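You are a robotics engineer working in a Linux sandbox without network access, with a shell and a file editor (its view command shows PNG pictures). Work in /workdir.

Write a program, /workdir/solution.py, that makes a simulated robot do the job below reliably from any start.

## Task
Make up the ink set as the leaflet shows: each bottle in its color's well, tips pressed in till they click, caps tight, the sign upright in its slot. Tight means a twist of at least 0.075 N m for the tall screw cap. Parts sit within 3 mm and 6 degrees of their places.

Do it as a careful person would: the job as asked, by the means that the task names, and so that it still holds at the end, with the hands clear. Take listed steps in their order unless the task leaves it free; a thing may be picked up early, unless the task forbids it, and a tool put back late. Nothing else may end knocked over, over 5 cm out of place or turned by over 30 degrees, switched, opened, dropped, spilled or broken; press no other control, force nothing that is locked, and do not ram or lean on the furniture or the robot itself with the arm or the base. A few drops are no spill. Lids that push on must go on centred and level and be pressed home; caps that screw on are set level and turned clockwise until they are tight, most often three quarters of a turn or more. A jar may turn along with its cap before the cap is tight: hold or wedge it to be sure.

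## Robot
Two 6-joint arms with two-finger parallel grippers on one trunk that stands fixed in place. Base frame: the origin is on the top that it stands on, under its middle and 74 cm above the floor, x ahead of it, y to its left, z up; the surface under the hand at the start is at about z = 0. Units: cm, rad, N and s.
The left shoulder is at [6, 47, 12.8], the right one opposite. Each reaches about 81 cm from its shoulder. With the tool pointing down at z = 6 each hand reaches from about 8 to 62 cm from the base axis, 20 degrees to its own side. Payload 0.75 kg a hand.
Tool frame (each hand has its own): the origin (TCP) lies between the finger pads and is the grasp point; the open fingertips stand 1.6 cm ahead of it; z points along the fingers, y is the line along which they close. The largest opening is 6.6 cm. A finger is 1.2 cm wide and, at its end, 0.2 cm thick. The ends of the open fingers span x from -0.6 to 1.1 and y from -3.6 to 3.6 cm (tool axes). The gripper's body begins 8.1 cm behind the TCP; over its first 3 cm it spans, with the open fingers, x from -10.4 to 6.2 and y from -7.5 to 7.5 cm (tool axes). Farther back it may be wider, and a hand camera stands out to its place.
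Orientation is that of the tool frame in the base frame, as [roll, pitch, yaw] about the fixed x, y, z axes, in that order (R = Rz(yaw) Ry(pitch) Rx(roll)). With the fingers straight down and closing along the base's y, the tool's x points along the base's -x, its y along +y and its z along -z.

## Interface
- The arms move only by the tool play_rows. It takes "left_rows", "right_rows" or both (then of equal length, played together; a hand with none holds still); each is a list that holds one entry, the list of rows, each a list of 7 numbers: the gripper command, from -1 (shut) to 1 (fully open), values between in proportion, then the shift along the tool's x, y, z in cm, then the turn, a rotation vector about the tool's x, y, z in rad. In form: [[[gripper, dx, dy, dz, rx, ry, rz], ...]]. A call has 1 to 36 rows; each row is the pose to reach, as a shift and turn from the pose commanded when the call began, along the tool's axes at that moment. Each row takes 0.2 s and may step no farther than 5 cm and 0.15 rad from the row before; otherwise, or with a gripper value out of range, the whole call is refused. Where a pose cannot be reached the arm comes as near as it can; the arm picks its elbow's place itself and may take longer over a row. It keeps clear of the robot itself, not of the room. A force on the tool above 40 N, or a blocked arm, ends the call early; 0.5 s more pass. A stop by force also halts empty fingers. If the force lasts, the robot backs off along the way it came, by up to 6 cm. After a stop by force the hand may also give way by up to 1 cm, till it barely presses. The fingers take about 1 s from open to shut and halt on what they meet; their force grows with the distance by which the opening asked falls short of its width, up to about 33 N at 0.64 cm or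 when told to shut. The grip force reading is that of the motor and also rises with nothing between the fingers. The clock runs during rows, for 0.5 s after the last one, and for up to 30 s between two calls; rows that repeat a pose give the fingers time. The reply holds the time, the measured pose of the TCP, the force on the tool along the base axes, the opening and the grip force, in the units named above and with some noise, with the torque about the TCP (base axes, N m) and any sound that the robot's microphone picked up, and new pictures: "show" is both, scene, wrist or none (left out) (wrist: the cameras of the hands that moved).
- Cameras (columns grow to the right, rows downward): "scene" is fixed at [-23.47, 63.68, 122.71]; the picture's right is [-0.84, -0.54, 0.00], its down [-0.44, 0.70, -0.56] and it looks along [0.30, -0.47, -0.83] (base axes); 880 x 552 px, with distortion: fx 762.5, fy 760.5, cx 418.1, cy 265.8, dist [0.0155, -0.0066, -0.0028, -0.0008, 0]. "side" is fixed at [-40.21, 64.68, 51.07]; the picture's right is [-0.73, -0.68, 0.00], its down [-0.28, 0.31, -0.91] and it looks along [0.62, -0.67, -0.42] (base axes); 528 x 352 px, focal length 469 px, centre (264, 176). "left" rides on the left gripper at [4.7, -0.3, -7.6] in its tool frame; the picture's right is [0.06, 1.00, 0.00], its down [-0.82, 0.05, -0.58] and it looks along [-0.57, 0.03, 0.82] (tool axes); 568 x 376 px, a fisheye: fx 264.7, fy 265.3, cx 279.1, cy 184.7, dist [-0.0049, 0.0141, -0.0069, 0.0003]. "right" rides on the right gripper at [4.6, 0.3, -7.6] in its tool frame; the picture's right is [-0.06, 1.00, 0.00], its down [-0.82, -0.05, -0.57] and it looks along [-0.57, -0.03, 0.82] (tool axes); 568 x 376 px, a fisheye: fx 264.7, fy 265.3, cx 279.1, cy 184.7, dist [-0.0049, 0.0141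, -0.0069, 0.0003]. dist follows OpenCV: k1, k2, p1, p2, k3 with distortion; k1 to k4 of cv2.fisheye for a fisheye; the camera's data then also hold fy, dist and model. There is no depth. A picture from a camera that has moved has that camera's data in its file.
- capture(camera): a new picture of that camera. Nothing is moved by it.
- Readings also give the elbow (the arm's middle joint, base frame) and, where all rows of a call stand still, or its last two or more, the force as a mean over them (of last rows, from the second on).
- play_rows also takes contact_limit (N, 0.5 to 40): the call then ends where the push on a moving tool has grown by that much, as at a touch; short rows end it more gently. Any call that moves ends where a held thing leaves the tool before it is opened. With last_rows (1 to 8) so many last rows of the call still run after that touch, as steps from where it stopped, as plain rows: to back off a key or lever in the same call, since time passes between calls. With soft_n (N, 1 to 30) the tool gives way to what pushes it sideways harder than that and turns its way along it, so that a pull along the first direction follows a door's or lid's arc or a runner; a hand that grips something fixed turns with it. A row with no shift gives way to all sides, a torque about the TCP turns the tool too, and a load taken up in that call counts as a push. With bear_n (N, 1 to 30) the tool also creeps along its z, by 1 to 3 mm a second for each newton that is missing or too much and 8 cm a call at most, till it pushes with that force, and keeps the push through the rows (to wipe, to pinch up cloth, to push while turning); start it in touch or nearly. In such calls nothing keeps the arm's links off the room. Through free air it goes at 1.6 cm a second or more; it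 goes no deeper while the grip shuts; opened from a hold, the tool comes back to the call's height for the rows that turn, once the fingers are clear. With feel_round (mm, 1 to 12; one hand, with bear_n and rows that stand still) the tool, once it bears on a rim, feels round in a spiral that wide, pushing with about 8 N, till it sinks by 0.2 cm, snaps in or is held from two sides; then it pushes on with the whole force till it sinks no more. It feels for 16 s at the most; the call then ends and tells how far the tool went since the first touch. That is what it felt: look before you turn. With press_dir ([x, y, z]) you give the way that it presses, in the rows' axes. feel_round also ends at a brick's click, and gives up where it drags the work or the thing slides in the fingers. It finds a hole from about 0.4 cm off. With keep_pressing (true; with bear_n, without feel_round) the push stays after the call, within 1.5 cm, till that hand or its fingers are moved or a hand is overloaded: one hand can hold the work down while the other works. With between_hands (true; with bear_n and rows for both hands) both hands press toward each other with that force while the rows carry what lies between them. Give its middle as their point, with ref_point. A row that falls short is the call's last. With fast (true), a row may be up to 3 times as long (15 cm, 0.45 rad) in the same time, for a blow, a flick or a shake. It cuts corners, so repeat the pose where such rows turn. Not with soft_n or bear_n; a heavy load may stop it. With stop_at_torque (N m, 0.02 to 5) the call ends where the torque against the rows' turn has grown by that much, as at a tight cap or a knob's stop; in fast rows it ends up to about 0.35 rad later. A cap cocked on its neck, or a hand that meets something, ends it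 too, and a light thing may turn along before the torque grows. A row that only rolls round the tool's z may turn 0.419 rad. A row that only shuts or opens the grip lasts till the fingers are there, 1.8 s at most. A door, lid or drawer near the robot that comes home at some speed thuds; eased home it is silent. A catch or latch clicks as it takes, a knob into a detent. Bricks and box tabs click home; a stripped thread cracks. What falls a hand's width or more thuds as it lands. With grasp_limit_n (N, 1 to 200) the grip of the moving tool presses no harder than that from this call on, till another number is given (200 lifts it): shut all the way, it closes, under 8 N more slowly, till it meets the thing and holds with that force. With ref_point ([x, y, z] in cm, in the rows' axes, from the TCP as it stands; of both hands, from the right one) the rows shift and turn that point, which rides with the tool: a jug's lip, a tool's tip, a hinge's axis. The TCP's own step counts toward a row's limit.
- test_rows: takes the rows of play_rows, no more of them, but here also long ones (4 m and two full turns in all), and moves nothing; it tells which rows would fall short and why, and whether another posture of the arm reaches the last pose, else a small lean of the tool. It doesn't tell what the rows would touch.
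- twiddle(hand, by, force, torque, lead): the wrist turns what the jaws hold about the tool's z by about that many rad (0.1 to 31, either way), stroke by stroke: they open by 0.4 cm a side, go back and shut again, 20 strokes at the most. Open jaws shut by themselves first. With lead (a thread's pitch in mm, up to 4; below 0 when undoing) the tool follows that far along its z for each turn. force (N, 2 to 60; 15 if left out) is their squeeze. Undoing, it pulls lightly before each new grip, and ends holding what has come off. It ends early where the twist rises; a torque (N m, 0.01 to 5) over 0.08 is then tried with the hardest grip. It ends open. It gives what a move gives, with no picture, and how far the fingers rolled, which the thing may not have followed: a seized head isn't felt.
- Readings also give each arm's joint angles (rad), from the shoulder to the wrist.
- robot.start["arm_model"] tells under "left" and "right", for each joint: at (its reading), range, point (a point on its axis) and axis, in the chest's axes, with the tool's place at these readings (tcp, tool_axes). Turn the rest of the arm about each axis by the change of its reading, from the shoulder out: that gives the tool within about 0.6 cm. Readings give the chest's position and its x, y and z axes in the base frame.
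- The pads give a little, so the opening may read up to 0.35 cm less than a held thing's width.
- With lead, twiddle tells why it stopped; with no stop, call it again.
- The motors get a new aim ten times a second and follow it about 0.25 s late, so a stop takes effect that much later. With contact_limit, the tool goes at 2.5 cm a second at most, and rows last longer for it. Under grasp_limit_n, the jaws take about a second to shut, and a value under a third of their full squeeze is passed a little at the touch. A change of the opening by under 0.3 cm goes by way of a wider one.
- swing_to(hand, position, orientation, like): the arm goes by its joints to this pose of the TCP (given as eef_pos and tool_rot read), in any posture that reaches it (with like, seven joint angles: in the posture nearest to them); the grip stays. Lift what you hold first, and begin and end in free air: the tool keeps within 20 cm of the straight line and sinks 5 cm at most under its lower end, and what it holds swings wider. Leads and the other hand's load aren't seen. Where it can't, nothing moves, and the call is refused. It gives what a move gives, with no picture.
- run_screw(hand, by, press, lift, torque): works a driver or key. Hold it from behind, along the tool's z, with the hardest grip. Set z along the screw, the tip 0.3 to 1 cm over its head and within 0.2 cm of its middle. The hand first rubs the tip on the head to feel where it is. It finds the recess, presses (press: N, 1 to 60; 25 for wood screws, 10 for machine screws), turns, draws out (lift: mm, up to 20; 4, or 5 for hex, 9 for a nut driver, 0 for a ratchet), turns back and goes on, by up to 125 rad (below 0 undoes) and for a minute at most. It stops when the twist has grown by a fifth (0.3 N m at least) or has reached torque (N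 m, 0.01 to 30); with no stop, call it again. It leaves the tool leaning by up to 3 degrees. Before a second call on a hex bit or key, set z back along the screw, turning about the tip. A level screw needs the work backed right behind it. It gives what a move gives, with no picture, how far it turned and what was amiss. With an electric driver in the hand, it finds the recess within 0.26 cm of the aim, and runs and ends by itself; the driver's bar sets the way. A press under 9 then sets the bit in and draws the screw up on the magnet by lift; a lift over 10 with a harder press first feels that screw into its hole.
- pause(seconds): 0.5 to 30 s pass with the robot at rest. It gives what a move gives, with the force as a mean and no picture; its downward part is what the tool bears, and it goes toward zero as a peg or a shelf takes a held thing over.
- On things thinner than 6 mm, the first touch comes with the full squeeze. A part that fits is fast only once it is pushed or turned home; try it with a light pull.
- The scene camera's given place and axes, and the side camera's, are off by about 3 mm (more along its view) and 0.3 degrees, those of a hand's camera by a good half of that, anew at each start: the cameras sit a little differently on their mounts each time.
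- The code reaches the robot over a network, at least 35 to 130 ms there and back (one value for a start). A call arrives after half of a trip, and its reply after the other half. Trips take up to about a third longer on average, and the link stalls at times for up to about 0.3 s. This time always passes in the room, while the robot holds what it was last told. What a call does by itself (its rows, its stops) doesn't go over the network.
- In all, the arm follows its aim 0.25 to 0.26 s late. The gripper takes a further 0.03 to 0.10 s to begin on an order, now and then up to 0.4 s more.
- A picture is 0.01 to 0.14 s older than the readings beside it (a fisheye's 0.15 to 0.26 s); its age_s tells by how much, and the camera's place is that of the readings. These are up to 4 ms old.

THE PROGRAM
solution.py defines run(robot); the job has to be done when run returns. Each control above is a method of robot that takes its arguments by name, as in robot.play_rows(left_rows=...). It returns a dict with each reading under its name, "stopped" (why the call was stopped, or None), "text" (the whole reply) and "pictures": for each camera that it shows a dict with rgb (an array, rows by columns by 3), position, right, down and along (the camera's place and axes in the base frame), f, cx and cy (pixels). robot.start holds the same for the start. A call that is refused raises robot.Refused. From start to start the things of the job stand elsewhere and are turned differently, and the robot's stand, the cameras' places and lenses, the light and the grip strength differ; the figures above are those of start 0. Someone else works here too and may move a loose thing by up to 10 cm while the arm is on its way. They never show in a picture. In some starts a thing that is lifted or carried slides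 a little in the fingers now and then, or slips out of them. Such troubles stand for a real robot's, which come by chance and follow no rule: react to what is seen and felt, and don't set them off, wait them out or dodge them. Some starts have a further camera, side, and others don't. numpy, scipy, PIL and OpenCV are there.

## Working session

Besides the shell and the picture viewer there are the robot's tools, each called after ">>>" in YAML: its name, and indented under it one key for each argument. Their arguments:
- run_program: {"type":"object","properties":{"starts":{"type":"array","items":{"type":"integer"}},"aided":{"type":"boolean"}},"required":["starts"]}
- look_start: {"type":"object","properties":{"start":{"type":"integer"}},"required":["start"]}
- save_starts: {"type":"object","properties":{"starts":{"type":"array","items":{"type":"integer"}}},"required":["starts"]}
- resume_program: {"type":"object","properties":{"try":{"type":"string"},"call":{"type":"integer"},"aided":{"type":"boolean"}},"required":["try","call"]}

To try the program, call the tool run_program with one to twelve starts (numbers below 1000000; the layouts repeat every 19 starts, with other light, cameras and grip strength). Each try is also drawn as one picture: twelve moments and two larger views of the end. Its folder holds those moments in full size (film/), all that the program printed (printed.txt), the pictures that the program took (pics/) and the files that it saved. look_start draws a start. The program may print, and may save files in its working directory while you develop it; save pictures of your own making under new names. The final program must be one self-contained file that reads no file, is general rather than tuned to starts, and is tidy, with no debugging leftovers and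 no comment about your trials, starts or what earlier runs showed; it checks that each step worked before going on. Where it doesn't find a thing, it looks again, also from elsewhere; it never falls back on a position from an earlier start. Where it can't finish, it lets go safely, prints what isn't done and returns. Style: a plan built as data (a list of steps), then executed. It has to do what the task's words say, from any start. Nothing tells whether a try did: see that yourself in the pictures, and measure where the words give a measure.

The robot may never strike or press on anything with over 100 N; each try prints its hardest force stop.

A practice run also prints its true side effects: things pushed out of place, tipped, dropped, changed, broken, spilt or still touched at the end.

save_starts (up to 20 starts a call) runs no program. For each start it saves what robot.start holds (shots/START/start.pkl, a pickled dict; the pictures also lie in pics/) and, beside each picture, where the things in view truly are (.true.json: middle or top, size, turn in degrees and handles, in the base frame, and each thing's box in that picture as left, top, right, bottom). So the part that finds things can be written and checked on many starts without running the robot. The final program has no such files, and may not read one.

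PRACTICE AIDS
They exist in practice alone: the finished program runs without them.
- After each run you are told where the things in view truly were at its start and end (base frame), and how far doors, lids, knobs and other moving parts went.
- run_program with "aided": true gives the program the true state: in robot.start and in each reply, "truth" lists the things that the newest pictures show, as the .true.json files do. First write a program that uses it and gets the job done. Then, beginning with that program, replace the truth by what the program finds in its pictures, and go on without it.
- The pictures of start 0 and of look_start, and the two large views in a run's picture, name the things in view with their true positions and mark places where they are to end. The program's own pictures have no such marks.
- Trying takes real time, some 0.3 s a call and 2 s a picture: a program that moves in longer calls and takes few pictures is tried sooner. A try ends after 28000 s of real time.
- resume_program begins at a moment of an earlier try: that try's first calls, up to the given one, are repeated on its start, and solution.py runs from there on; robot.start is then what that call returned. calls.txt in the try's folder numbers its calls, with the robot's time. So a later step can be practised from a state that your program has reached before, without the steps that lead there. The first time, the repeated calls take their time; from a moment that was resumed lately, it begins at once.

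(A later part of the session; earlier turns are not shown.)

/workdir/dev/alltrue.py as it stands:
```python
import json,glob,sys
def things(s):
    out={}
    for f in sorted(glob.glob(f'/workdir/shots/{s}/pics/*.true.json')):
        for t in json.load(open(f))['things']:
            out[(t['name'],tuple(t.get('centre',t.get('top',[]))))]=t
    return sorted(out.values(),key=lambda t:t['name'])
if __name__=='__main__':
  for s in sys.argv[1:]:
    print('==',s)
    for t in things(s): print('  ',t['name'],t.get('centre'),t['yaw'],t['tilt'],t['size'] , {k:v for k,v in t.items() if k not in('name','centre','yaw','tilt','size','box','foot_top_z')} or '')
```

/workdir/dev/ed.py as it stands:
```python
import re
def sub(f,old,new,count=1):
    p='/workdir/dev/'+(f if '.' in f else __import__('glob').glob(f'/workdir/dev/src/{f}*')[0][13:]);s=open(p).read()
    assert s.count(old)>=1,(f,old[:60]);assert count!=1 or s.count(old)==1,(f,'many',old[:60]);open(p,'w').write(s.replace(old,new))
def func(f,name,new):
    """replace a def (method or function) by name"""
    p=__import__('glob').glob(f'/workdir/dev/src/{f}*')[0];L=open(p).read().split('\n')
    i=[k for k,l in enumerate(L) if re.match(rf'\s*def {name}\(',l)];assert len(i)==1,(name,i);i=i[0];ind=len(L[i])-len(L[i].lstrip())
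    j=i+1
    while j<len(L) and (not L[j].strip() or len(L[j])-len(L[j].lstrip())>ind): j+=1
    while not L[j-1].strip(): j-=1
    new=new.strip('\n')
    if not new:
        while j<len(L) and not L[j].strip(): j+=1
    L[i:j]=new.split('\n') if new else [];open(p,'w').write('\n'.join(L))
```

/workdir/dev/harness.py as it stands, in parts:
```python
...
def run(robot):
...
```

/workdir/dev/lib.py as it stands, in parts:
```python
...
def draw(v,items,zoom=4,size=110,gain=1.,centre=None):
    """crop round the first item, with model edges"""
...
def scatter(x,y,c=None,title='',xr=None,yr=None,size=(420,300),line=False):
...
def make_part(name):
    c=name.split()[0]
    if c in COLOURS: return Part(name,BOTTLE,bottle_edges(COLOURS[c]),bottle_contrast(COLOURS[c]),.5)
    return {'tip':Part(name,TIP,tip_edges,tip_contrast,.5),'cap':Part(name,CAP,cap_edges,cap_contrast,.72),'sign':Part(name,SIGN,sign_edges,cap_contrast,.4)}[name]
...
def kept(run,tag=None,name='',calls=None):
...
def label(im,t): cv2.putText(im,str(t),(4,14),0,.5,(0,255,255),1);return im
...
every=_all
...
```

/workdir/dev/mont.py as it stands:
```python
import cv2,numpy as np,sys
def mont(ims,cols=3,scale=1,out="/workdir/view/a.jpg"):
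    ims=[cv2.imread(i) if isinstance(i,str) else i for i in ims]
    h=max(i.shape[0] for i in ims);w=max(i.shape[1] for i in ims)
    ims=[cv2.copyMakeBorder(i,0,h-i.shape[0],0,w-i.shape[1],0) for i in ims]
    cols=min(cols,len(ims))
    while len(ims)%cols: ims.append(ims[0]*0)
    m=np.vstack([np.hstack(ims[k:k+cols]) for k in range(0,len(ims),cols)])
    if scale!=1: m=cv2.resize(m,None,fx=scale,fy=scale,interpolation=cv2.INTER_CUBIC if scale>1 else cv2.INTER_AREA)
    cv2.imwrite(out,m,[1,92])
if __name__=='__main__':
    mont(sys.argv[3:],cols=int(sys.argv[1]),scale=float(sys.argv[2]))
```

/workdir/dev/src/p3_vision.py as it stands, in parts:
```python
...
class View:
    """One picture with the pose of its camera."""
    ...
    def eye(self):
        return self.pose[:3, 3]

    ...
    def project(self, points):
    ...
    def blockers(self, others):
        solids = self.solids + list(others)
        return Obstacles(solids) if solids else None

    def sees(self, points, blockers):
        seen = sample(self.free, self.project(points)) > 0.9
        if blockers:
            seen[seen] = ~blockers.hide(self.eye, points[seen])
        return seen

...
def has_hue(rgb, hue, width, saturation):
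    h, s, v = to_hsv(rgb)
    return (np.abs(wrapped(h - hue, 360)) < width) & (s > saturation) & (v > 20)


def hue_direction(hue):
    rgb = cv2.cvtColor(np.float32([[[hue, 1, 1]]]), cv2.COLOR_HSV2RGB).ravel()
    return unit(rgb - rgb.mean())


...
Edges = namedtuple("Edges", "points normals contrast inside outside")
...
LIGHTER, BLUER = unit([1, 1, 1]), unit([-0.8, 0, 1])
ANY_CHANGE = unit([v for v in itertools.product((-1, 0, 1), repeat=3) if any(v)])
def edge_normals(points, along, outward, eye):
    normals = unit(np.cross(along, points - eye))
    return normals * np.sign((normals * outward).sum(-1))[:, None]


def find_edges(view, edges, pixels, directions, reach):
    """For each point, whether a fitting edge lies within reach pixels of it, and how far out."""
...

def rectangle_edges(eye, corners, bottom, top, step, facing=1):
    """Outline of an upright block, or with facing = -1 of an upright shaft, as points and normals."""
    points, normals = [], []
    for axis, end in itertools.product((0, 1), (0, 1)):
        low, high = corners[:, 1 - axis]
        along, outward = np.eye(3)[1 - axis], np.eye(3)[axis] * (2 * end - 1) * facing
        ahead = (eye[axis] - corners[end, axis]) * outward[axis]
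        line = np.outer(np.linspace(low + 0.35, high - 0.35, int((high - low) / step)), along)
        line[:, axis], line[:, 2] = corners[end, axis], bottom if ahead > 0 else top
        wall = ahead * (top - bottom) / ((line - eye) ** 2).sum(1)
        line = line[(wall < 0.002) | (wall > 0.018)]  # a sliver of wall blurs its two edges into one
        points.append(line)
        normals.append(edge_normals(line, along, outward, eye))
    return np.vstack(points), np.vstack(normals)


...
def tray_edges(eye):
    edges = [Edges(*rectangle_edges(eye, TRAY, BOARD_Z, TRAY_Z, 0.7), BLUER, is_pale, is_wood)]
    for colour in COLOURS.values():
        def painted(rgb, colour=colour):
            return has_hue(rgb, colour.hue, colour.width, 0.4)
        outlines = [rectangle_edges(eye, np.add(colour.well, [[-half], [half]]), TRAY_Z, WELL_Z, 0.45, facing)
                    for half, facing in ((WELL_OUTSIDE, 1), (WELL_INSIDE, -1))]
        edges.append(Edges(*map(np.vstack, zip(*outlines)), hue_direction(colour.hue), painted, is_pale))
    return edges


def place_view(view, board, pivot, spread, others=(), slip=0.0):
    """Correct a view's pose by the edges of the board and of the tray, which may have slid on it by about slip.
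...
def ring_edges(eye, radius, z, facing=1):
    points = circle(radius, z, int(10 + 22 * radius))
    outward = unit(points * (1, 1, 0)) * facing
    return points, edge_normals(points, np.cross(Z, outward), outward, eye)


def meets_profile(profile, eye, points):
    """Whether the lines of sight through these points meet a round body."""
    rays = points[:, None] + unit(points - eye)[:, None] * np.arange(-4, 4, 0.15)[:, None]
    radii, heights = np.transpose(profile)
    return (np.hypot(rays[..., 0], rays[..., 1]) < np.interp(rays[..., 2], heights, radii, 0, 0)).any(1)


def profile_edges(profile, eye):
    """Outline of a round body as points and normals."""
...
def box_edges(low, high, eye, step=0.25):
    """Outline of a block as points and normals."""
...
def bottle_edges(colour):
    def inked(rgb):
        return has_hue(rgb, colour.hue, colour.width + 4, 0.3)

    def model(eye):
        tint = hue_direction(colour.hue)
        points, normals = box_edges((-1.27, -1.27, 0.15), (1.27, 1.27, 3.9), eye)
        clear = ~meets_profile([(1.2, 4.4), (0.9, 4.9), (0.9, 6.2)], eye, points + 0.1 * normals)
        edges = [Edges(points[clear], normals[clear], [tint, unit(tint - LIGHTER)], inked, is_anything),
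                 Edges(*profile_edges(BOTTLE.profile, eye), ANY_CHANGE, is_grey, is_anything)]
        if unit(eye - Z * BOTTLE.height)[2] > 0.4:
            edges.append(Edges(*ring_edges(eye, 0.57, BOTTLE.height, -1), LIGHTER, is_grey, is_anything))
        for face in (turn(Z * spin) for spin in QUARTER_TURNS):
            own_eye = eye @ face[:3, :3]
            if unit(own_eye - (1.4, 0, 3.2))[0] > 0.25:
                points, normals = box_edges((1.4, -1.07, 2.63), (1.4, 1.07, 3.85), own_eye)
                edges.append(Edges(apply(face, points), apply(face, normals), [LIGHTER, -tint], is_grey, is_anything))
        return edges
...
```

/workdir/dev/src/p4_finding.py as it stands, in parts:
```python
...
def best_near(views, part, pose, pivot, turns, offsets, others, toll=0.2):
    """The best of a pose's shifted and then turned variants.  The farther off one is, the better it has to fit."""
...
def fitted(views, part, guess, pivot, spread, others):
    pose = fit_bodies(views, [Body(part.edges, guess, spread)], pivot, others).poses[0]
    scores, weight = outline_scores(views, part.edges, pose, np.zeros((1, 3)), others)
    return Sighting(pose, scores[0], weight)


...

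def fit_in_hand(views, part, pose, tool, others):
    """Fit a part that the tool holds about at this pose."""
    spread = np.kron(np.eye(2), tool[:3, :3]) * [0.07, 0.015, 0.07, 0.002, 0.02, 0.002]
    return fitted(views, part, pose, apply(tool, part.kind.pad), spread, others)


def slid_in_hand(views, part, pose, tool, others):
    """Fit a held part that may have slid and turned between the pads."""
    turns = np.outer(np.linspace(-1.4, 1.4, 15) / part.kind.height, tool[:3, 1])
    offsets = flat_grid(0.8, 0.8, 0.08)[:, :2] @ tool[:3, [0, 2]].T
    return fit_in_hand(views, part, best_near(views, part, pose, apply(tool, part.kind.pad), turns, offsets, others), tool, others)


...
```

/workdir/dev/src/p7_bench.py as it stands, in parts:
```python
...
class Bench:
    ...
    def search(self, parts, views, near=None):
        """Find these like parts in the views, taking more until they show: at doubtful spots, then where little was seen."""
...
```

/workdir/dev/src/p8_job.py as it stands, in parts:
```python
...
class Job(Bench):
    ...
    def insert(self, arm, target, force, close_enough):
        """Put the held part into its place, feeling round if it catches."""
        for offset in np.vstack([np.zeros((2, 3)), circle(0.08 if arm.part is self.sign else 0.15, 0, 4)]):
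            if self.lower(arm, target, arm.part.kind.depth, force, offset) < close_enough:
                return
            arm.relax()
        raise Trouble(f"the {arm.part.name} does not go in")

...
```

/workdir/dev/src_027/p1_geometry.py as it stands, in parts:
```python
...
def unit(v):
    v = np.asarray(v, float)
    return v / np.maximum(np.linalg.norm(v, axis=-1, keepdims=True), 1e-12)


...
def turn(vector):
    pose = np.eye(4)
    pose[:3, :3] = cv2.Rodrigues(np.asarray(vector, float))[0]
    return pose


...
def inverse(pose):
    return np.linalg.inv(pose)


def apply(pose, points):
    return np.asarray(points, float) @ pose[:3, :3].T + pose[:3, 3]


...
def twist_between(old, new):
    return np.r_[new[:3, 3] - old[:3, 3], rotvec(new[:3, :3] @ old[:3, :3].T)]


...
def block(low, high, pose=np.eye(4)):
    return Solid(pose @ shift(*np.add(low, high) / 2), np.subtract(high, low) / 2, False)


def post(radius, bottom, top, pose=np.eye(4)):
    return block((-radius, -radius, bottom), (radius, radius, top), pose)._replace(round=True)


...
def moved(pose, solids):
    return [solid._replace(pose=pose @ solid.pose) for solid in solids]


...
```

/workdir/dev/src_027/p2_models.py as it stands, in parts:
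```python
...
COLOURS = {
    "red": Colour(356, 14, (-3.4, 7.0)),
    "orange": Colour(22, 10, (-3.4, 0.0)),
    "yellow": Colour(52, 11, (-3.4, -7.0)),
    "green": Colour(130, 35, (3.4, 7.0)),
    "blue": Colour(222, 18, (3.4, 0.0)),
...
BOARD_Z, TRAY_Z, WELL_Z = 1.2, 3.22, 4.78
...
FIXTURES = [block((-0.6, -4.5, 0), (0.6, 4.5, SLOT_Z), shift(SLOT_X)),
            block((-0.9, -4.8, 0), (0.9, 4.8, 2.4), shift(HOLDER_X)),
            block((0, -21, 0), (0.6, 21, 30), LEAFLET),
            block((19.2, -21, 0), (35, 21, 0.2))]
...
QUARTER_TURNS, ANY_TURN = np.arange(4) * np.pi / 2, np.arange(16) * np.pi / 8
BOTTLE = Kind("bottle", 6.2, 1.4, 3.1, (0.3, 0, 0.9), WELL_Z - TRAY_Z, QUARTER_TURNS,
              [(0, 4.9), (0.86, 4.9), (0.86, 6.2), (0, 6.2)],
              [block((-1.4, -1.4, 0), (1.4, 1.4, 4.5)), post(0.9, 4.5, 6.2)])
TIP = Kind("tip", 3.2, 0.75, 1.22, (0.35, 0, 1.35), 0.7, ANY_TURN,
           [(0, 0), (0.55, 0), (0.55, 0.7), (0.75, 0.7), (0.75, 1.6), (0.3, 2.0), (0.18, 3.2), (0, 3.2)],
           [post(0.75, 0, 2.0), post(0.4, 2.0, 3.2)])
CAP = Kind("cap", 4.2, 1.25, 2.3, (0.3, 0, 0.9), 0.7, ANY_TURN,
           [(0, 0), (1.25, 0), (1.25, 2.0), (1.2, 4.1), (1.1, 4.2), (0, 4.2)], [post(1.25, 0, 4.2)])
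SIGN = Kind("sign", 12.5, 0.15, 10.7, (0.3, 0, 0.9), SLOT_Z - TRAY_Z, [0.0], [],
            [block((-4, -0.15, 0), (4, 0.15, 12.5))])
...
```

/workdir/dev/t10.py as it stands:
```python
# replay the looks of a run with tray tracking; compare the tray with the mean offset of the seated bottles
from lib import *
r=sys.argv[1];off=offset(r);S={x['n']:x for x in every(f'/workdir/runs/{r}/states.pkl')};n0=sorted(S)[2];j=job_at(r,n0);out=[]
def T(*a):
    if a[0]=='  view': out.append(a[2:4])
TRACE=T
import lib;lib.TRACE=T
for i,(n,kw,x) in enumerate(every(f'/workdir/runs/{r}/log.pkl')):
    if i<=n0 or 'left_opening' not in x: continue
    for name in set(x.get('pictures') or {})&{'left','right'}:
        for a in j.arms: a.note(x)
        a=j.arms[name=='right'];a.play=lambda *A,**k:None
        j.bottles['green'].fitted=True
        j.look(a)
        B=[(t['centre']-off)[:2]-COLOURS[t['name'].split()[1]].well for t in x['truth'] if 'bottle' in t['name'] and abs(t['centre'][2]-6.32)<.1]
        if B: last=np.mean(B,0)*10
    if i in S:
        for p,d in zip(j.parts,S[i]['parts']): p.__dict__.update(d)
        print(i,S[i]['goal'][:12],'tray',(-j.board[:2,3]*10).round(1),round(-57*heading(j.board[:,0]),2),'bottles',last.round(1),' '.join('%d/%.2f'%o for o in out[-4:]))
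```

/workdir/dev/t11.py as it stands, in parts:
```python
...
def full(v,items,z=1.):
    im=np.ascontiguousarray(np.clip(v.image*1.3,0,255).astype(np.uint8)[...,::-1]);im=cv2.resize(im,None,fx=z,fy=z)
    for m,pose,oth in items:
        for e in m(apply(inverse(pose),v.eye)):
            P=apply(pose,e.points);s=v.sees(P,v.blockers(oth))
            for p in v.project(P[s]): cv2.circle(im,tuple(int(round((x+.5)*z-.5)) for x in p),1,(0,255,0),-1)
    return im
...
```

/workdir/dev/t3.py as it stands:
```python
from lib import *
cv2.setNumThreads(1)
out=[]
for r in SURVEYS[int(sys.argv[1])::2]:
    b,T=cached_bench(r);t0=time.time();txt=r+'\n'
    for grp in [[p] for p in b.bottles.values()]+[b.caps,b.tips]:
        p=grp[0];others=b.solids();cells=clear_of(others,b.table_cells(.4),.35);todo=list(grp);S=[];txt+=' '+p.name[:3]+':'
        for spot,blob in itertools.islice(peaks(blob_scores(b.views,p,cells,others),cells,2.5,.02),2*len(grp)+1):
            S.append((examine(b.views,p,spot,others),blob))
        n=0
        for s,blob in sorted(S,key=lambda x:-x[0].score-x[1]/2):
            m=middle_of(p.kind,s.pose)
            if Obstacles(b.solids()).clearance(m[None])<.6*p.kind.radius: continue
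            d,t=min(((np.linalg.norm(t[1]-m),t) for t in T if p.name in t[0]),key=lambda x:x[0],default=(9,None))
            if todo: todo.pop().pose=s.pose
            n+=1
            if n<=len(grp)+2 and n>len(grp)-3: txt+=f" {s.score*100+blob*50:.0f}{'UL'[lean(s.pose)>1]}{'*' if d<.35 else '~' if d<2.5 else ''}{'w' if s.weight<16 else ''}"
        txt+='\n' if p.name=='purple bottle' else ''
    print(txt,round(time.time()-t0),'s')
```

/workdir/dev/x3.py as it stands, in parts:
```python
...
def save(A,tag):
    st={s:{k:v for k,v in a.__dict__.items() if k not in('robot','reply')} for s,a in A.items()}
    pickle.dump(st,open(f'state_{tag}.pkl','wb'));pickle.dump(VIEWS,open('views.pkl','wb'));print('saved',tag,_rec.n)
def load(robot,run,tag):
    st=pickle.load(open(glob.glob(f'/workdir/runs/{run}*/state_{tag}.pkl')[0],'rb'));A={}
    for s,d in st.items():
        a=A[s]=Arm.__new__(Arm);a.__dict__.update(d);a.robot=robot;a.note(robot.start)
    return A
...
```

View /workdir/view/a.jpg

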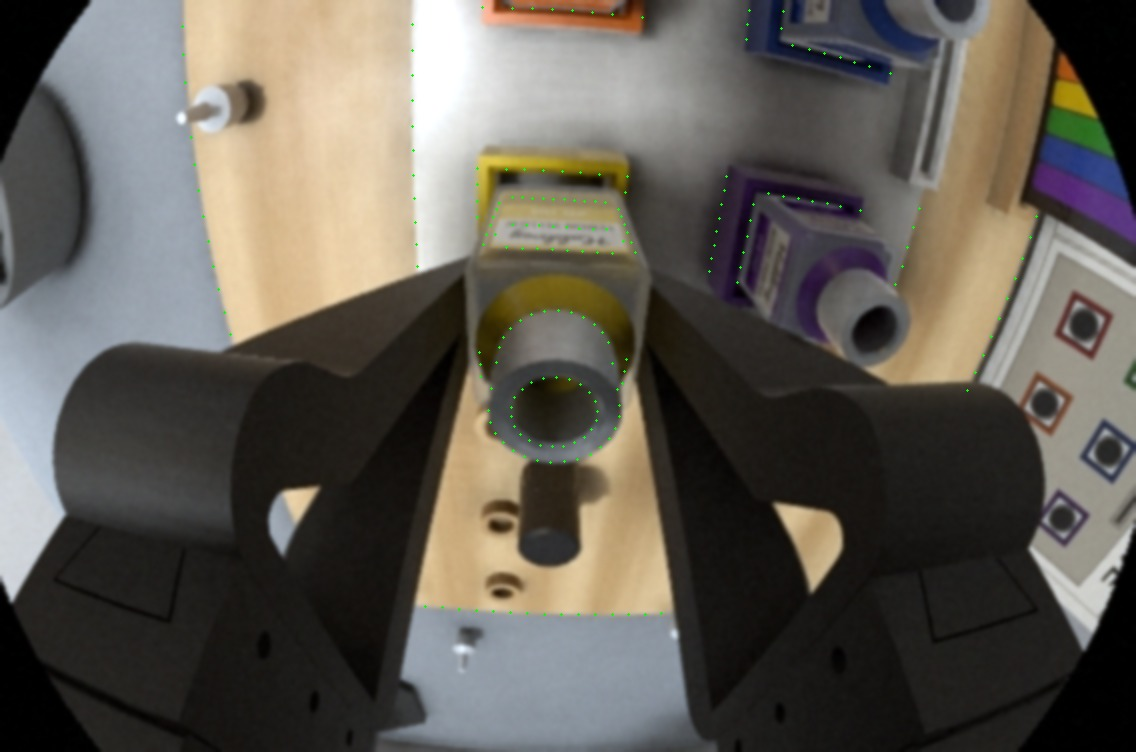

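```bash
cd /workdir/dev && cat > t12.py <<'E'
import re,glob,numpy as np,collections
np.set_printoptions(precision=2,suppress=True)
D=collections.defaultdict(list)
for f in glob.glob('/workdir/runs/027*/trace.txt'):
    first=False
    for l in open(f):
        if 'PICK' in l: tilt=int(re.search(r'tilt (-?\d+)',l).group(1));side='left' in l;cur=[];name=l.split('PICK ')[1].split(' left')[0].split(' right')[0];D[name.split()[-1]].append((f[-12:-10],name,side,tilt,cur))
        m=re.search(r"inhand .*?'\[(.*?)\]'",l)
        if m: cur.append(np.array(m.group(1).split(),float)[[0,2,4]])
for k,v in D.items():
    A=np.array([np.median(x[-1],0) for x in v if x[-1]]);print(k,len(A),'mean x,z,tilt',A.mean(0),'sd',A.std(0))
    if k=='bottle':
        for x in v:
            if x[-1]: print('   ',x[:4],len(x[-1]),np.median(x[-1],0))
E
python3 t12.py
cat > t13.py <<'E'
from lib import *
R=[]
for r in sys.argv[2:]:
  S=list(every(f'/workdir/runs/{r}/states.pkl'))
  for k in kept(r):
    v=k.views[-1]
    if np.hypot(*v.eye[:2])>16: continue
    st=[x for x in S if x['n']<k.n][-1];kinds=[BOTTLE]*6+[CAP]*6+[TIP]*6+[SIGN]
    oth=FIXTURES+[s for p,kd in zip(st['parts'],kinds) if p['pose'] is not None for s in moved(p['pose'],kd.solids)]+moved(k.after,k.part.kind.solids)
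    f,tray=place_view(v,np.eye(4),v.eye,np.diag([.05]*3+[.002]*3),oth,.2)
    if f.found<90: continue
    v.pose=inverse(tray)@v.pose;bl=v.blockers(oth)
    for ci,(c,p) in enumerate(zip(COLOURS.values(),st['parts'])):
        occ=p['fitted'] or np.linalg.norm(k.after[:2,3]-c.well)<2
        for half,facing in((1.85,1),(1.5,-1)):
            for axis,end in itertools.product((0,1),(-1,1)):
                along,out=np.eye(3)[1-axis],np.eye(3)[axis]*end*facing
                line=np.outer(np.linspace(-1.1,1.1,6),along)+np.eye(3)[axis]*end*half+(*c.well,WELL_Z)
                n=edge_normals(line,along,out,v.eye);px=v.project(line);d=unit(v.project(line+.01*n)-px)
                low=line-Z*1.56;w=((v.project(low)-px)*d).sum(1);w0=np.maximum(w,0)
                s=v.sees(line,bl)&(v.sees(low,bl)|(w<0))
                if s.sum()<3: continue
                e=Edges(0,0,hue_direction(c.hue),lambda rgb:has_hue(rgb,c.hue,c.width,.4),is_pale)
                g,o=find_edges(v,e,px+d*w0[:,None],d,np.full(6,4.))
                g&=s
                R.append((ci,occ,facing,w.mean(),np.median(o[g]) if g.sum()>1 else np.nan))
np.save(sys.argv[1],np.array(R,float))
E
(python3 t13.py /tmp/a.npy 027_start67 027_start57 & python3 t13.py /tmp/b.npy 027_start60 027_start59; wait); python3 - <<'E'
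import sys;sys.path.insert(0,'/workdir/dev')
from lib import *
R=np.vstack([np.load('/tmp/a.npy'),np.load('/tmp/b.npy')]);ims=[]
for f in(1,-1):
  for o in(0,1):
    A=R[(R[:,1]==o)&(R[:,2]==f)];n=len(A);A=A[~np.isnan(A[:,4])];ims.append(scatter(A[:,3],A[:,4],A[:,0],f'facing {f} occ {o} found {len(A)}/{n}',(-16,20),(-4,4),(600,380)))
mont(ims,2)
E
```

```text
bottle 29 mean x,z,tilt [-0.55 -0.03 -0.69] sd [0.73 0.46 0.89]
    ('60', 'green bottle', True, 97) 2 [-0.23 -0.47  0.71]
    ('60', 'green bottle', True, -38) 3 [-0.1  -0.48 -0.24]
    ('60', 'red bottle', True, 15) 2 [-0.81  0.53 -0.84]
    ('60', 'blue bottle', True, 0) 4 [-0.06 -0.33  0.21]
    ('60', 'orange bottle', True, 0) 2 [-0.83 -0.7  -0.76]
    ('60', 'purple bottle', True, -38) 4 [1.13 0.76 1.68]
    ('60', 'yellow bottle', True, 7) 2 [-0.21 -0.28 -0.53]
    ('59', 'green bottle', True, 0) 4 [-0.18  0.08 -0.07]
    ('59', 'red bottle', True, 0) 3 [-0.64 -0.16 -0.87]
    ('59', 'blue bottle', True, 0) 2 [-0.08  0.02 -0.38]
    ('59', 'orange bottle', True, 0) 2 [-1.6  -0.47 -1.71]
    ('59', 'purple bottle', True, 0) 7 [ 0.18 -0.01 -0.26]
    ('59', 'yellow bottle', True, 15) 3 [-0.85  0.39 -0.94]
    ('67', 'green bottle', True, 0) 7 [-0.14  0.29 -1.67]
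    ('67', 'red bottle', True, 0) 3 [-0.57  0.02 -0.63]
    ('67', 'blue bottle', True, 0) 2 [ 0.06 -0.21 -0.23]
    ('67', 'orange bottle', False, 7) 3 [-0.46  0.15 -0.59]
    ('67', 'purple bottle', True, -7) 2 [-0.55  1.15 -1.24]
    ('67', 'yellow bottle', True, 0) 9 [-2.12 -0.69 -2.55]
    ('67', 'yellow bottle', True, 0) 9 [-2.14 -0.48 -2.57]
    ('67', 'yellow bottle', True, 0) 7 [-1.82 -0.24 -2.32]
    ('57', 'green bottle', True, 0) 2 [-0.18 -0.15 -0.49]
    ('57', 'red bottle', True, -97) 2 [-0.57  1.1  -0.4 ]
    ('57', 'red bottle', True, -38) 2 [-0.19 -0.21 -0.3 ]
    ('57', 'blue bottle', True, 0) 2 [ 0.18 -0.31 -0.28]
    ('57', 'orange bottle', True, 0) 2 [-1.04 -0.17 -1.52]
    ('57', 'purple bottle', False, 0) 9 [-1.53  0.27 -0.58]
    ('57', 'purple bottle', False, 0) 2 [-0.6   0.2  -0.27]
    ('57', 'yellow bottle', True, 7) 2 [ 0.06 -0.35 -0.51]
tip 22 mean x,z,tilt [ 0.04  0.04 -0.2 ] sd [0.35 0.28 0.23]
cap 13 mean x,z,tilt [-0.18  0.17 -0.28] sd [0.32 0.5  0.49]
sign 4 mean x,z,tilt [ 0.38 -0.32  0.27] sd [0.23 0.27 0.12]
```

View /workdir/view/a.jpg

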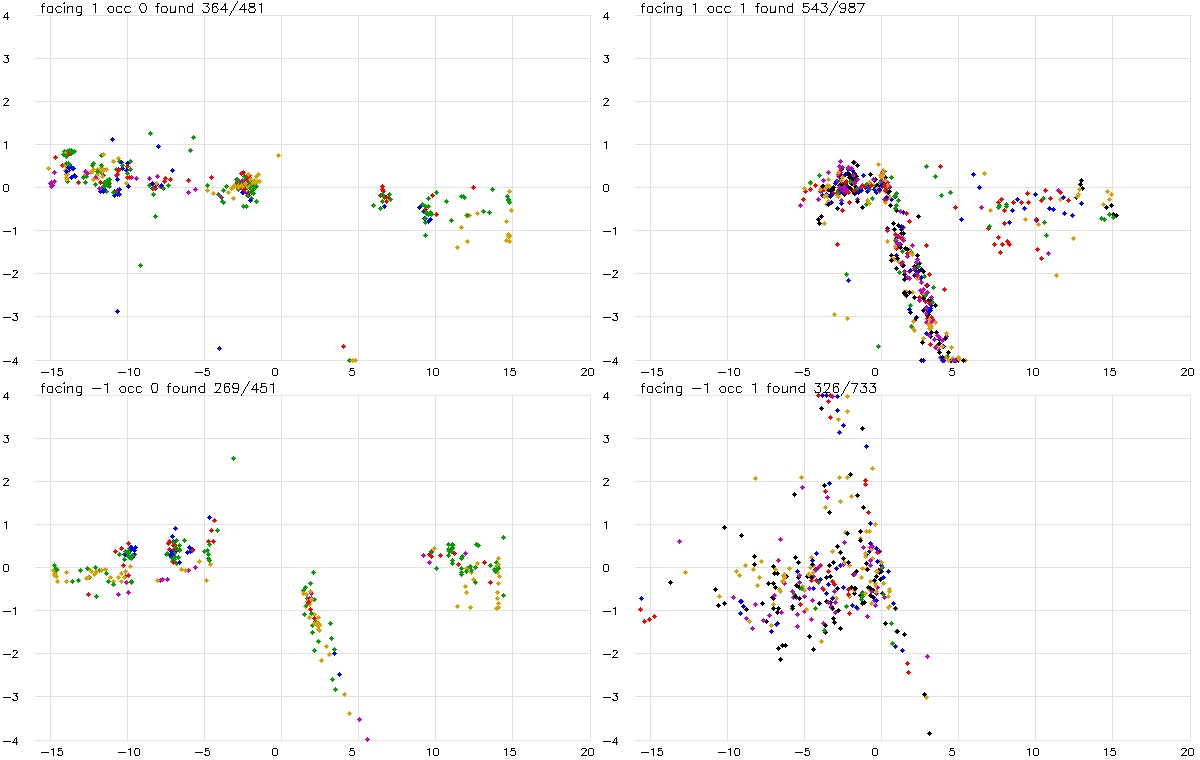

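```bash
cd /workdir/dev && cat > e12.py <<'E'
from ed import *
func('p3','rectangle_edges','''
def rectangle_edges(eye, corners, bottom, top, step, facing=1, sheen=0.0):
    """Outline of an upright block, or with facing = -1 of an upright shaft, as points and normals.

    A wall seen at a slant of less than sheen mirrors the floor, so that the outline is its top edge.
    """
    points, normals = [], []
    for axis, end in itertools.product((0, 1), (0, 1)):
        low, high = corners[:, 1 - axis]
        along, outward = np.eye(3)[1 - axis], np.eye(3)[axis] * (2 * end - 1) * facing
        line = np.outer(np.linspace(low + 0.35, high - 0.35, int((high - low) / step)), along)
        line[:, axis], line[:, 2] = corners[end, axis], top
        slant = unit(eye - line) @ outward
        wall = slant * (top - bottom) / np.linalg.norm(eye - line, axis=1)
        line[slant > sheen, 2] = bottom
        line = line[(slant < sheen) | (wall < 0.002) | (wall > 0.018)]  # a sliver of wall blurs its two edges into one
        points.append(line)
        normals.append(edge_normals(line, along, outward, eye))
    return np.vstack(points), np.vstack(normals)
''')
sub('p3','TRAY_Z, WELL_Z, 0.45, facing)','TRAY_Z, WELL_Z, 0.35, facing, 0.14)')
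sub('p2','[block((-1.4, -1.4, 0), (1.4, 1.4, 4.5)), post(0.9, 4.5, 6.2)])','[block((-1.6, -1.6, 0), (1.6, 1.6, 1.7)), block((-1.4, -1.4, 1.7), (1.4, 1.4, 4.5)), post(0.9, 4.5, 6.2)])')
E
python3 e12.py; cat > t14.py <<'E'
from lib import *
K_=[]
for r in ('027_start57','027_start59','027_start60','027_start67'):
    last={}
    for k in kept(r,'inhand','bottle'):
        key=(k.part.name,(inverse(k.extra)@k.before).round(3).tobytes());last.setdefault(key,[]).append(k)
    for v in last.values(): K_+=v[:2]
ims=[]
for k in K_[1::2]:
    if len(ims)<18 and k.n%3!=2: ims.append(label(draw(k.views[0],[(k.part.edges,k.before)],zoom=2,size=100,gain=1.4,centre=apply(k.before,Z*3.)),k.run[-2:]+' %d'%k.n))
mont(ims,6)
pickle.dump([(k.run,k.n,k.part.name,k.before,k.extra,{a:(b if a!='solids' else []) for a,b in k.views[0].__dict__.items()}) for k in K_],open('/tmp/inhand.pkl','wb'))
E
python3 t14.py
```

```text
(no output)
```

View /workdir/view/a.jpg

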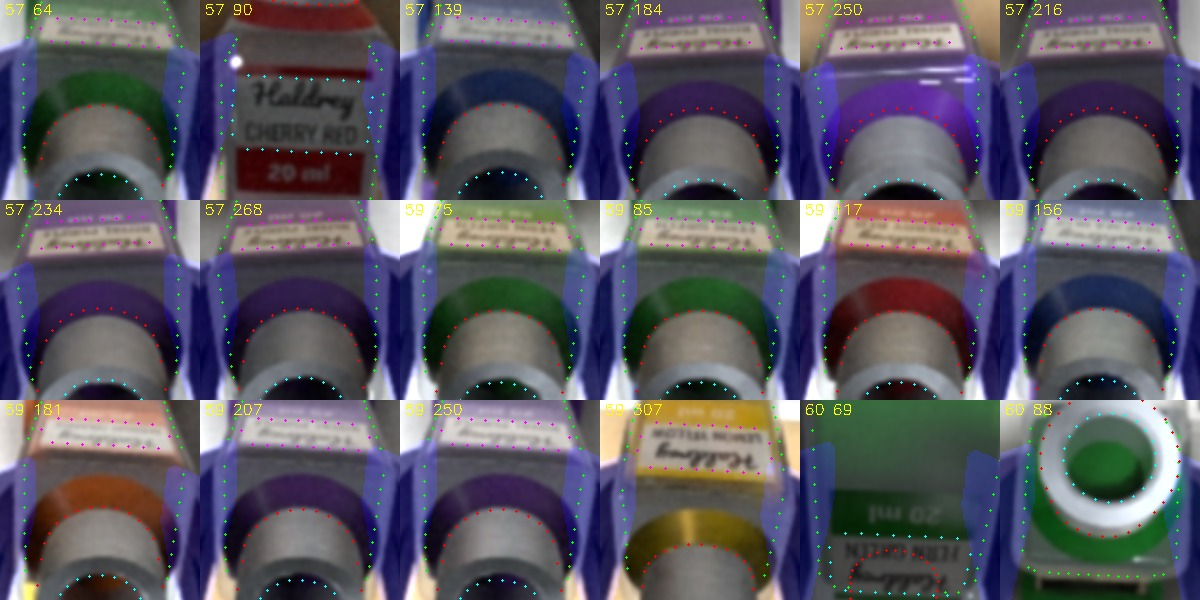

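```bash
cd /workdir/dev && cat > t15.py <<'E'
from lib import *
D=[]
for r,n,name,before,tool,d in pickle.load(open('/tmp/inhand.pkl','rb')):
    v=View.__new__(View);v.__dict__.update(d);D.append((r,n,name,before,tool,v))
def variant(colour,label=(1.4,2.63,3.85),ink=True,collar=None,sat=.3,top=False):
    def inked(rgb): return has_hue(rgb, colour.hue, colour.width + 4, sat)
    def model(eye):
        tint = hue_direction(colour.hue)
        points, normals = box_edges((-1.27, -1.27, 0.15), (1.27, 1.27, 3.9), eye)
        clear = ~meets_profile([(1.2, 4.4), (0.9, 4.9), (0.9, 6.2)], eye, points + 0.1 * normals)
        edges = [Edges(points[clear], normals[clear], [tint, unit(tint - LIGHTER)], inked, is_anything)]*ink+[Edges(*profile_edges(BOTTLE.profile, eye), ANY_CHANGE, is_grey, is_anything)]
        if unit(eye - Z * BOTTLE.height)[2] > 0.4:
            edges.append(Edges(*ring_edges(eye, 0.57, BOTTLE.height, -1), LIGHTER, is_grey, is_anything))
            if collar:
                p,n=ring_edges(eye,*collar);s=unit(p*(1,1,0))@unit(eye*(1,1,0))>.5
                edges.append(Edges(p[s],n[s],[tint, unit(tint - LIGHTER)], inked, is_anything))
        for face in (turn(Z * spin) for spin in QUARTER_TURNS):
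            own_eye = eye @ face[:3, :3]
            if label and unit(own_eye - (1.4, 0, 3.2))[0] > (label[3] if len(label)>3 else .25):
                points, normals = box_edges((label[0], -1.07, label[1]), (label[0], 1.07, label[2]), own_eye)
                edges.append(Edges(apply(face, points), apply(face, normals), [LIGHTER, -tint], is_grey, is_anything))
        return edges
    return model
def test(**kw):
    R=[]
    for r,n,name,before,tool,v in D:
        p=make_part(name);p.edges=variant(COLOURS[name.split()[0]],**kw);s=fit_in_hand([v],p,before,tool,[])
        R.append([*(twist_between(inverse(tool)@before,inverse(tool)@s.pose)*np.repeat([10,57],3))[[0,2,4]],s.score])
    R=np.array(R);print(kw,'mean',R.mean(0).round(2),'sd',R.std(0).round(2),'max tilt',np.abs(R[:,2]).max().round(1))
if __name__=='__main__':
  test();test(label=None);test(ink=False);test(label=(1.35,2.63,3.85));test(label=(1.32,2.63,3.85));test(label=(1.4,2.7,3.95));test(label=(1.35,2.67,3.85),sat=.2)
  for c in((1.2,4.5),(1.25,4.5),(1.3,4.5),(1.25,4.4),(1.3,4.4)): test(label=(1.35,2.63,3.85),collar=c)
E
python3 t15.py
```

```text
{} mean [-0.65 -0.07 -0.82  0.54] sd [0.86 0.46 1.04 0.07] max tilt 2.8
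{'label': None} mean [-0.4  -0.1  -0.68  0.52] sd [0.44 0.43 0.72 0.09] max tilt 2.3
{'ink': False} mean [-0.66 -0.11 -0.81  0.68] sd [0.84 0.43 0.96 0.06] max tilt 2.5
{'label': (1.35, 2.63, 3.85)} mean [-0.42 -0.12 -0.74  0.55] sd [0.6  0.48 0.91 0.07] max tilt 2.3
{'label': (1.32, 2.63, 3.85)} mean [-0.2  -0.13 -0.59  0.54] sd [0.63 0.48 0.9  0.07] max tilt 1.9
{'label': (1.4, 2.7, 3.95)} mean [-0.41 -0.1  -0.72  0.55] sd [0.64 0.45 0.91 0.07] max tilt 2.6
{'label': (1.35, 2.67, 3.85), 'sat': 0.2} mean [-0.37 -0.03 -0.66  0.57] sd [0.51 0.44 0.66 0.07] max tilt 1.7
{'label': (1.35, 2.63, 3.85), 'collar': (1.2, 4.5)} mean [-0.36 -0.19 -0.64  0.55] sd [0.55 0.51 0.8  0.07] max tilt 2.1
{'label': (1.35, 2.63, 3.85), 'collar': (1.25, 4.5)} mean [-0.51 -0.06 -0.72  0.53] sd [0.62 0.43 0.87 0.07] max tilt 2.3
{'label': (1.35, 2.63, 3.85), 'collar': (1.3, 4.5)} mean [-0.38 -0.05 -0.68  0.51] sd [0.67 0.54 0.99 0.07] max tilt 2.3
{'label': (1.35, 2.63, 3.85), 'collar': (1.25, 4.4)} mean [-0.49 -0.09 -0.79  0.52] sd [0.56 0.47 0.85 0.07] max tilt 2.3
{'label': (1.35, 2.63, 3.85), 'collar': (1.3, 4.4)} mean [-0.38 -0.05 -0.68  0.51] sd [0.67 0.54 0.99 0.07] max tilt 2.2
```

```bash
cd /workdir/dev && cat > t16.py <<'E'
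from t15 import *
import t15
for s in(.02,.006,.003):
    def f(views, part, pose, tool, others):
        spread = np.kron(np.eye(2), tool[:3, :3]) * [0.07, 0.015, 0.07, 0.002, s, 0.002]
        return fitted(views, part, pose, apply(tool, part.kind.pad), spread, others)
    t15.fit_in_hand=f;print(s)
    test(label=(1.34,2.67,3.87),sat=.2);test(label=(1.34,2.67,3.87,.45),sat=.2);test(label=(1.34,2.67,3.87),sat=.12)
E
python3 t16.py
```

```text
0.02
{'label': (1.34, 2.67, 3.87), 'sat': 0.2} mean [-0.29 -0.08 -0.65  0.58] sd [0.56 0.47 0.72 0.07] max tilt 1.9
{'label': (1.34, 2.67, 3.87, 0.45), 'sat': 0.2} mean [-0.43 -0.03 -0.66  0.57] sd [0.53 0.43 0.7  0.09] max tilt 2.4
{'label': (1.34, 2.67, 3.87), 'sat': 0.12} mean [-0.28 -0.07 -0.63  0.59] sd [0.59 0.53 0.74 0.06] max tilt 2.1
0.006
{'label': (1.34, 2.67, 3.87), 'sat': 0.2} mean [ 0.01  0.14 -0.15  0.56] sd [0.48 0.46 0.15 0.08] max tilt 0.4
{'label': (1.34, 2.67, 3.87, 0.45), 'sat': 0.2} mean [-0.17  0.23 -0.18  0.55] sd [0.53 0.47 0.12 0.09] max tilt 0.4
{'label': (1.34, 2.67, 3.87), 'sat': 0.12} mean [-0.03  0.19 -0.16  0.58] sd [0.45 0.48 0.15 0.07] max tilt 0.4
0.003
{'label': (1.34, 2.67, 3.87), 'sat': 0.2} mean [ 0.11  0.21 -0.04  0.55] sd [0.52 0.51 0.05 0.07] max tilt 0.1
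{'label': (1.34, 2.67, 3.87, 0.45), 'sat': 0.2} mean [-0.09  0.31 -0.05  0.54] sd [0.49 0.49 0.04 0.09] max tilt 0.1
{'label': (1.34, 2.67, 3.87), 'sat': 0.12} mean [ 0.09  0.23 -0.04  0.58] sd [0.48 0.55 0.05 0.07] max tilt 0.1
```

```bash
cd /workdir/dev && cat > e13.py <<'E'
from ed import *
sub('p3','box_edges((1.4, -1.07, 2.63), (1.4, 1.07, 3.85), own_eye)','box_edges((1.34, -1.07, 2.67), (1.34, 1.07, 3.87), own_eye)')
sub('p3','colour.width + 4, 0.3)','colour.width + 4, 0.2)')
sub('p4','def fit_in_hand(views, part, pose, tool, others):','def fit_in_hand(views, part, pose, tool, others, swivel=0.006):')
sub('p4','[0.07, 0.015, 0.07, 0.002, 0.02, 0.002]','[0.07, 0.015, 0.07, 0.002, swivel, 0.002]')
sub('p4','''    return fit_in_hand(views, part, best_near(views, part, pose, apply(tool, part.kind.pad), turns, offsets, others), tool, others)''','''    guess = best_near(views, part, pose, apply(tool, part.kind.pad), turns, offsets, others)
    return fit_in_hand(views, part, guess, tool, others, swivel=0.02)''')
E
python3 e13.py; (python3 t10.py 027_start67 > /tmp/a.txt; python3 t3.py 0 > /tmp/c.txt) & (python3 t10.py 027_start60 >/tmp/b.txt; python3 t3.py 1 > /tmp/d.txt); wait; cut -c1-100 /tmp/a.txt | head -14; cut -c1-100 /tmp/b.txt | tail -8; cat /tmp/c.txt /tmp/d.txt | cut -c1-200 | tail -40
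```

```text
128 red bottle i tray [-0.4  0.7] 0.09 bottles [-1.  1.] 167/0.47 148/0.42 172/0.49 206/0.46
164 blue bottle  tray [-0.7  0.9] 0.06 bottles [-1.  1.] 111/0.37 121/0.39 124/0.40 225/0.59
188 orange bottl tray [-0.6  0.9] 0.21 bottles [-1.  1.] 125/0.46 121/0.41 109/0.37 164/0.51
225 purple bottl tray [-0.8  0.4] 0.42 bottles [-1.   0.5] 64/0.30 62/0.31 71/0.36 113/0.50
250 yellow bottl tray [-0.7 -0.6] 0.31 bottles [-1.   0.6] 55/0.68 143/0.46 119/0.47 174/0.52
338 yellow bottl tray [-0.7 -0.4] 0.06 bottles [-1.   0.8] 71/0.41 65/0.39 36/0.65 25/0.58
433 yellow bottl tray [-0.9 -0.1] 0.13 bottles [-1.   0.8] 55/0.35 55/0.36 39/0.66 28/0.61
511 green tip cl tray [-1.1  0.2] -0.09 bottles [-1.2  1.3] 68/0.39 59/0.36 59/0.37 107/0.53
533 red tip clic tray [-1.2  0.4] 0.07 bottles [-1.2  1.3] 15/0.39 1/0.06 120/0.69 102/0.69
557 blue tip cli tray [-1.2  0.7] 0.02 bottles [-1.3  1.3] 98/0.74 62/0.67 127/0.71 89/0.59
582 orange tip c tray [-1.2  0.6] -0.06 bottles [-1.5  1.5] 82/0.69 50/0.68 133/0.76 116/0.79
609 purple tip c tray [-1.8  0.9] 0.13 bottles [-1.7  1.7] 1/0.02 5/0.24 114/0.66 107/0.64
633 yellow tip c tray [-1.4  0.7] -0.05 bottles [-1.5  1.7] 17/0.71 5/0.22 127/0.72 118/0.76
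657 green cap ti tray [-1.3  0.5] 0.04 bottles [-1.5  1.5] 39/0.71 14/0.39 126/0.63 122/0.69
564 blue cap tig tray [-2.2  2.3] 0.43 bottles [-2.5  2.5] 45/0.45 102/0.75 83/0.62 151/0.73
621 orange cap t tray [-2.5  2. ] 0.51 bottles [-2.5  2.2] 85/0.54 116/0.53 86/0.47 157/0.73
675 purple cap t tray [-2.5  1.9] 0.36 bottles [-2.3  2.2] 99/0.60 120/0.58 100/0.57 159/0.74
734 yellow cap t tray [-2.9  2.6] 0.49 bottles [-2.2  2.2] 108/0.72 126/0.42 90/0.42 130/0.68
785 sign in its  tray [-3.   1.9] 0.34 bottles [-2.3  2.2] 78/0.62 102/0.52 96/0.61 166/0.74
828 sign in its  tray [-2.5  1.6] 0.69 bottles [-2.3  2.2] 106/0.88 89/0.53 110/0.76 43/0.51
891 sign in its  tray [-2.6  2. ] 0.76 bottles [-2.3  2.2] 124/0.84 82/0.45 130/0.77 48/0.62
947 hands clear tray [-2.7  1.7] 0.6 bottles [-2.3  2.2] 121/0.81 92/0.47 113/0.80 41/0.53
020_start19
 red: 72L* ora: 93U* yel: 74U* gre: 65U* blu: 76U* pur: 57U*
 cap: 83L* 83U 73L* 29Uw tip: 57L* 51U* 48U* 30L 24L 41 s
020_start21
 red: 84U* 22U ora: 72U* yel: 74U* gre: 60U* 16U blu: 65U* pur: 63U*
 cap: 75L* 57Uw 35Lw 29L 25L tip: 63U* 62U* 47L* 34L 32L 44 s
020_start24
 red: 73U* ora: 79U* yel: 69U* gre: 57U* blu: 52U* 19U pur: 67U*
 cap: 82L 82U 79U* 23Lw tip: 58U* 54L* 44U* 44Lw 35L 44 s
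020_start28
 red: 62U* ora: 93U* yel: 74U* gre: 59U* blu: 14U pur: 61U*
 cap: 79U* 73U* 69U 34U tip: 59L* 48U 47U* 41Lw 30L 44 s
020_start32
 red: 68U* ora: 73U* yel: 75U* gre: 66U* blu: 71L*w 17U pur: 63U*
 cap: 79U 78U* 73U 39Lw 29L tip: 58U 57U* 52U* 33Lw 31L 41 s
021_start0
 red: 82L* 24U ora: 89U* yel: 70U* gre: 60U* blu: 67U* pur:
 cap: 86U 81L* 77L* 29U tip: 54L* 48U* 46U* 29L 28L 50 s
021_start8
 red: 77U* ora: 77U* yel: 80U* gre: 64U* blu: 66U* pur: 65U*
 cap: 80U 78U* 73U* 43Lw 33Lw tip: 53U* 49U* 43U* 31L 27L 46 s
020_start20
 red: 75U* 20U ora: 77U* yel: 83U* gre: 58U* blu: 61L* pur: 72L*
 cap: 88U* 85U 81U* 34Lw 31Lw tip: 53U* 50U* 48L* 35L 20Lw 41 s
020_start22
 red: 69U* ora: 88U* yel: 74U* gre: 50L* blu: 64U* pur: 57L*
 cap: 86U* 83U 80U 37Lw tip: 47U* 46U* 40U* 21L 16L 44 s
020_start26
 red: 64U* 13L ora: 93U* yel: 82U* gre: 63U* blu: 75U* pur: 58U*
 cap: 84U 84U 82U* 35Lw 33Lw tip: 50U 48Uw 44U* 42U* 28L 46 s
020_start29
 red: 74U* ora: 91U* yel: 68U* gre: 64U* blu: 64U* 23U 18U pur: 59U*
 cap: 91L* 89L* 85U 34Lw 33Lw tip: 53U 45U* 43U* 32Uw 26L 43 s
020_start37
 red: 75L* 20U ora: 63L* yel: 69L* gre: 60U* blu: 60U* pur: 65U*
 cap: 81L* 79U* tip: 65U* 57U* 53U* 32L 29U 41 s
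021_start3
 red: 73U* ora: 83U* yel: 78U* gre: 58L* blu: 65U* pur: 67L*
 cap: 88U* 87U 80U 35Lw tip: 40U* 37U* 34U* 30L 29L 51 s
```

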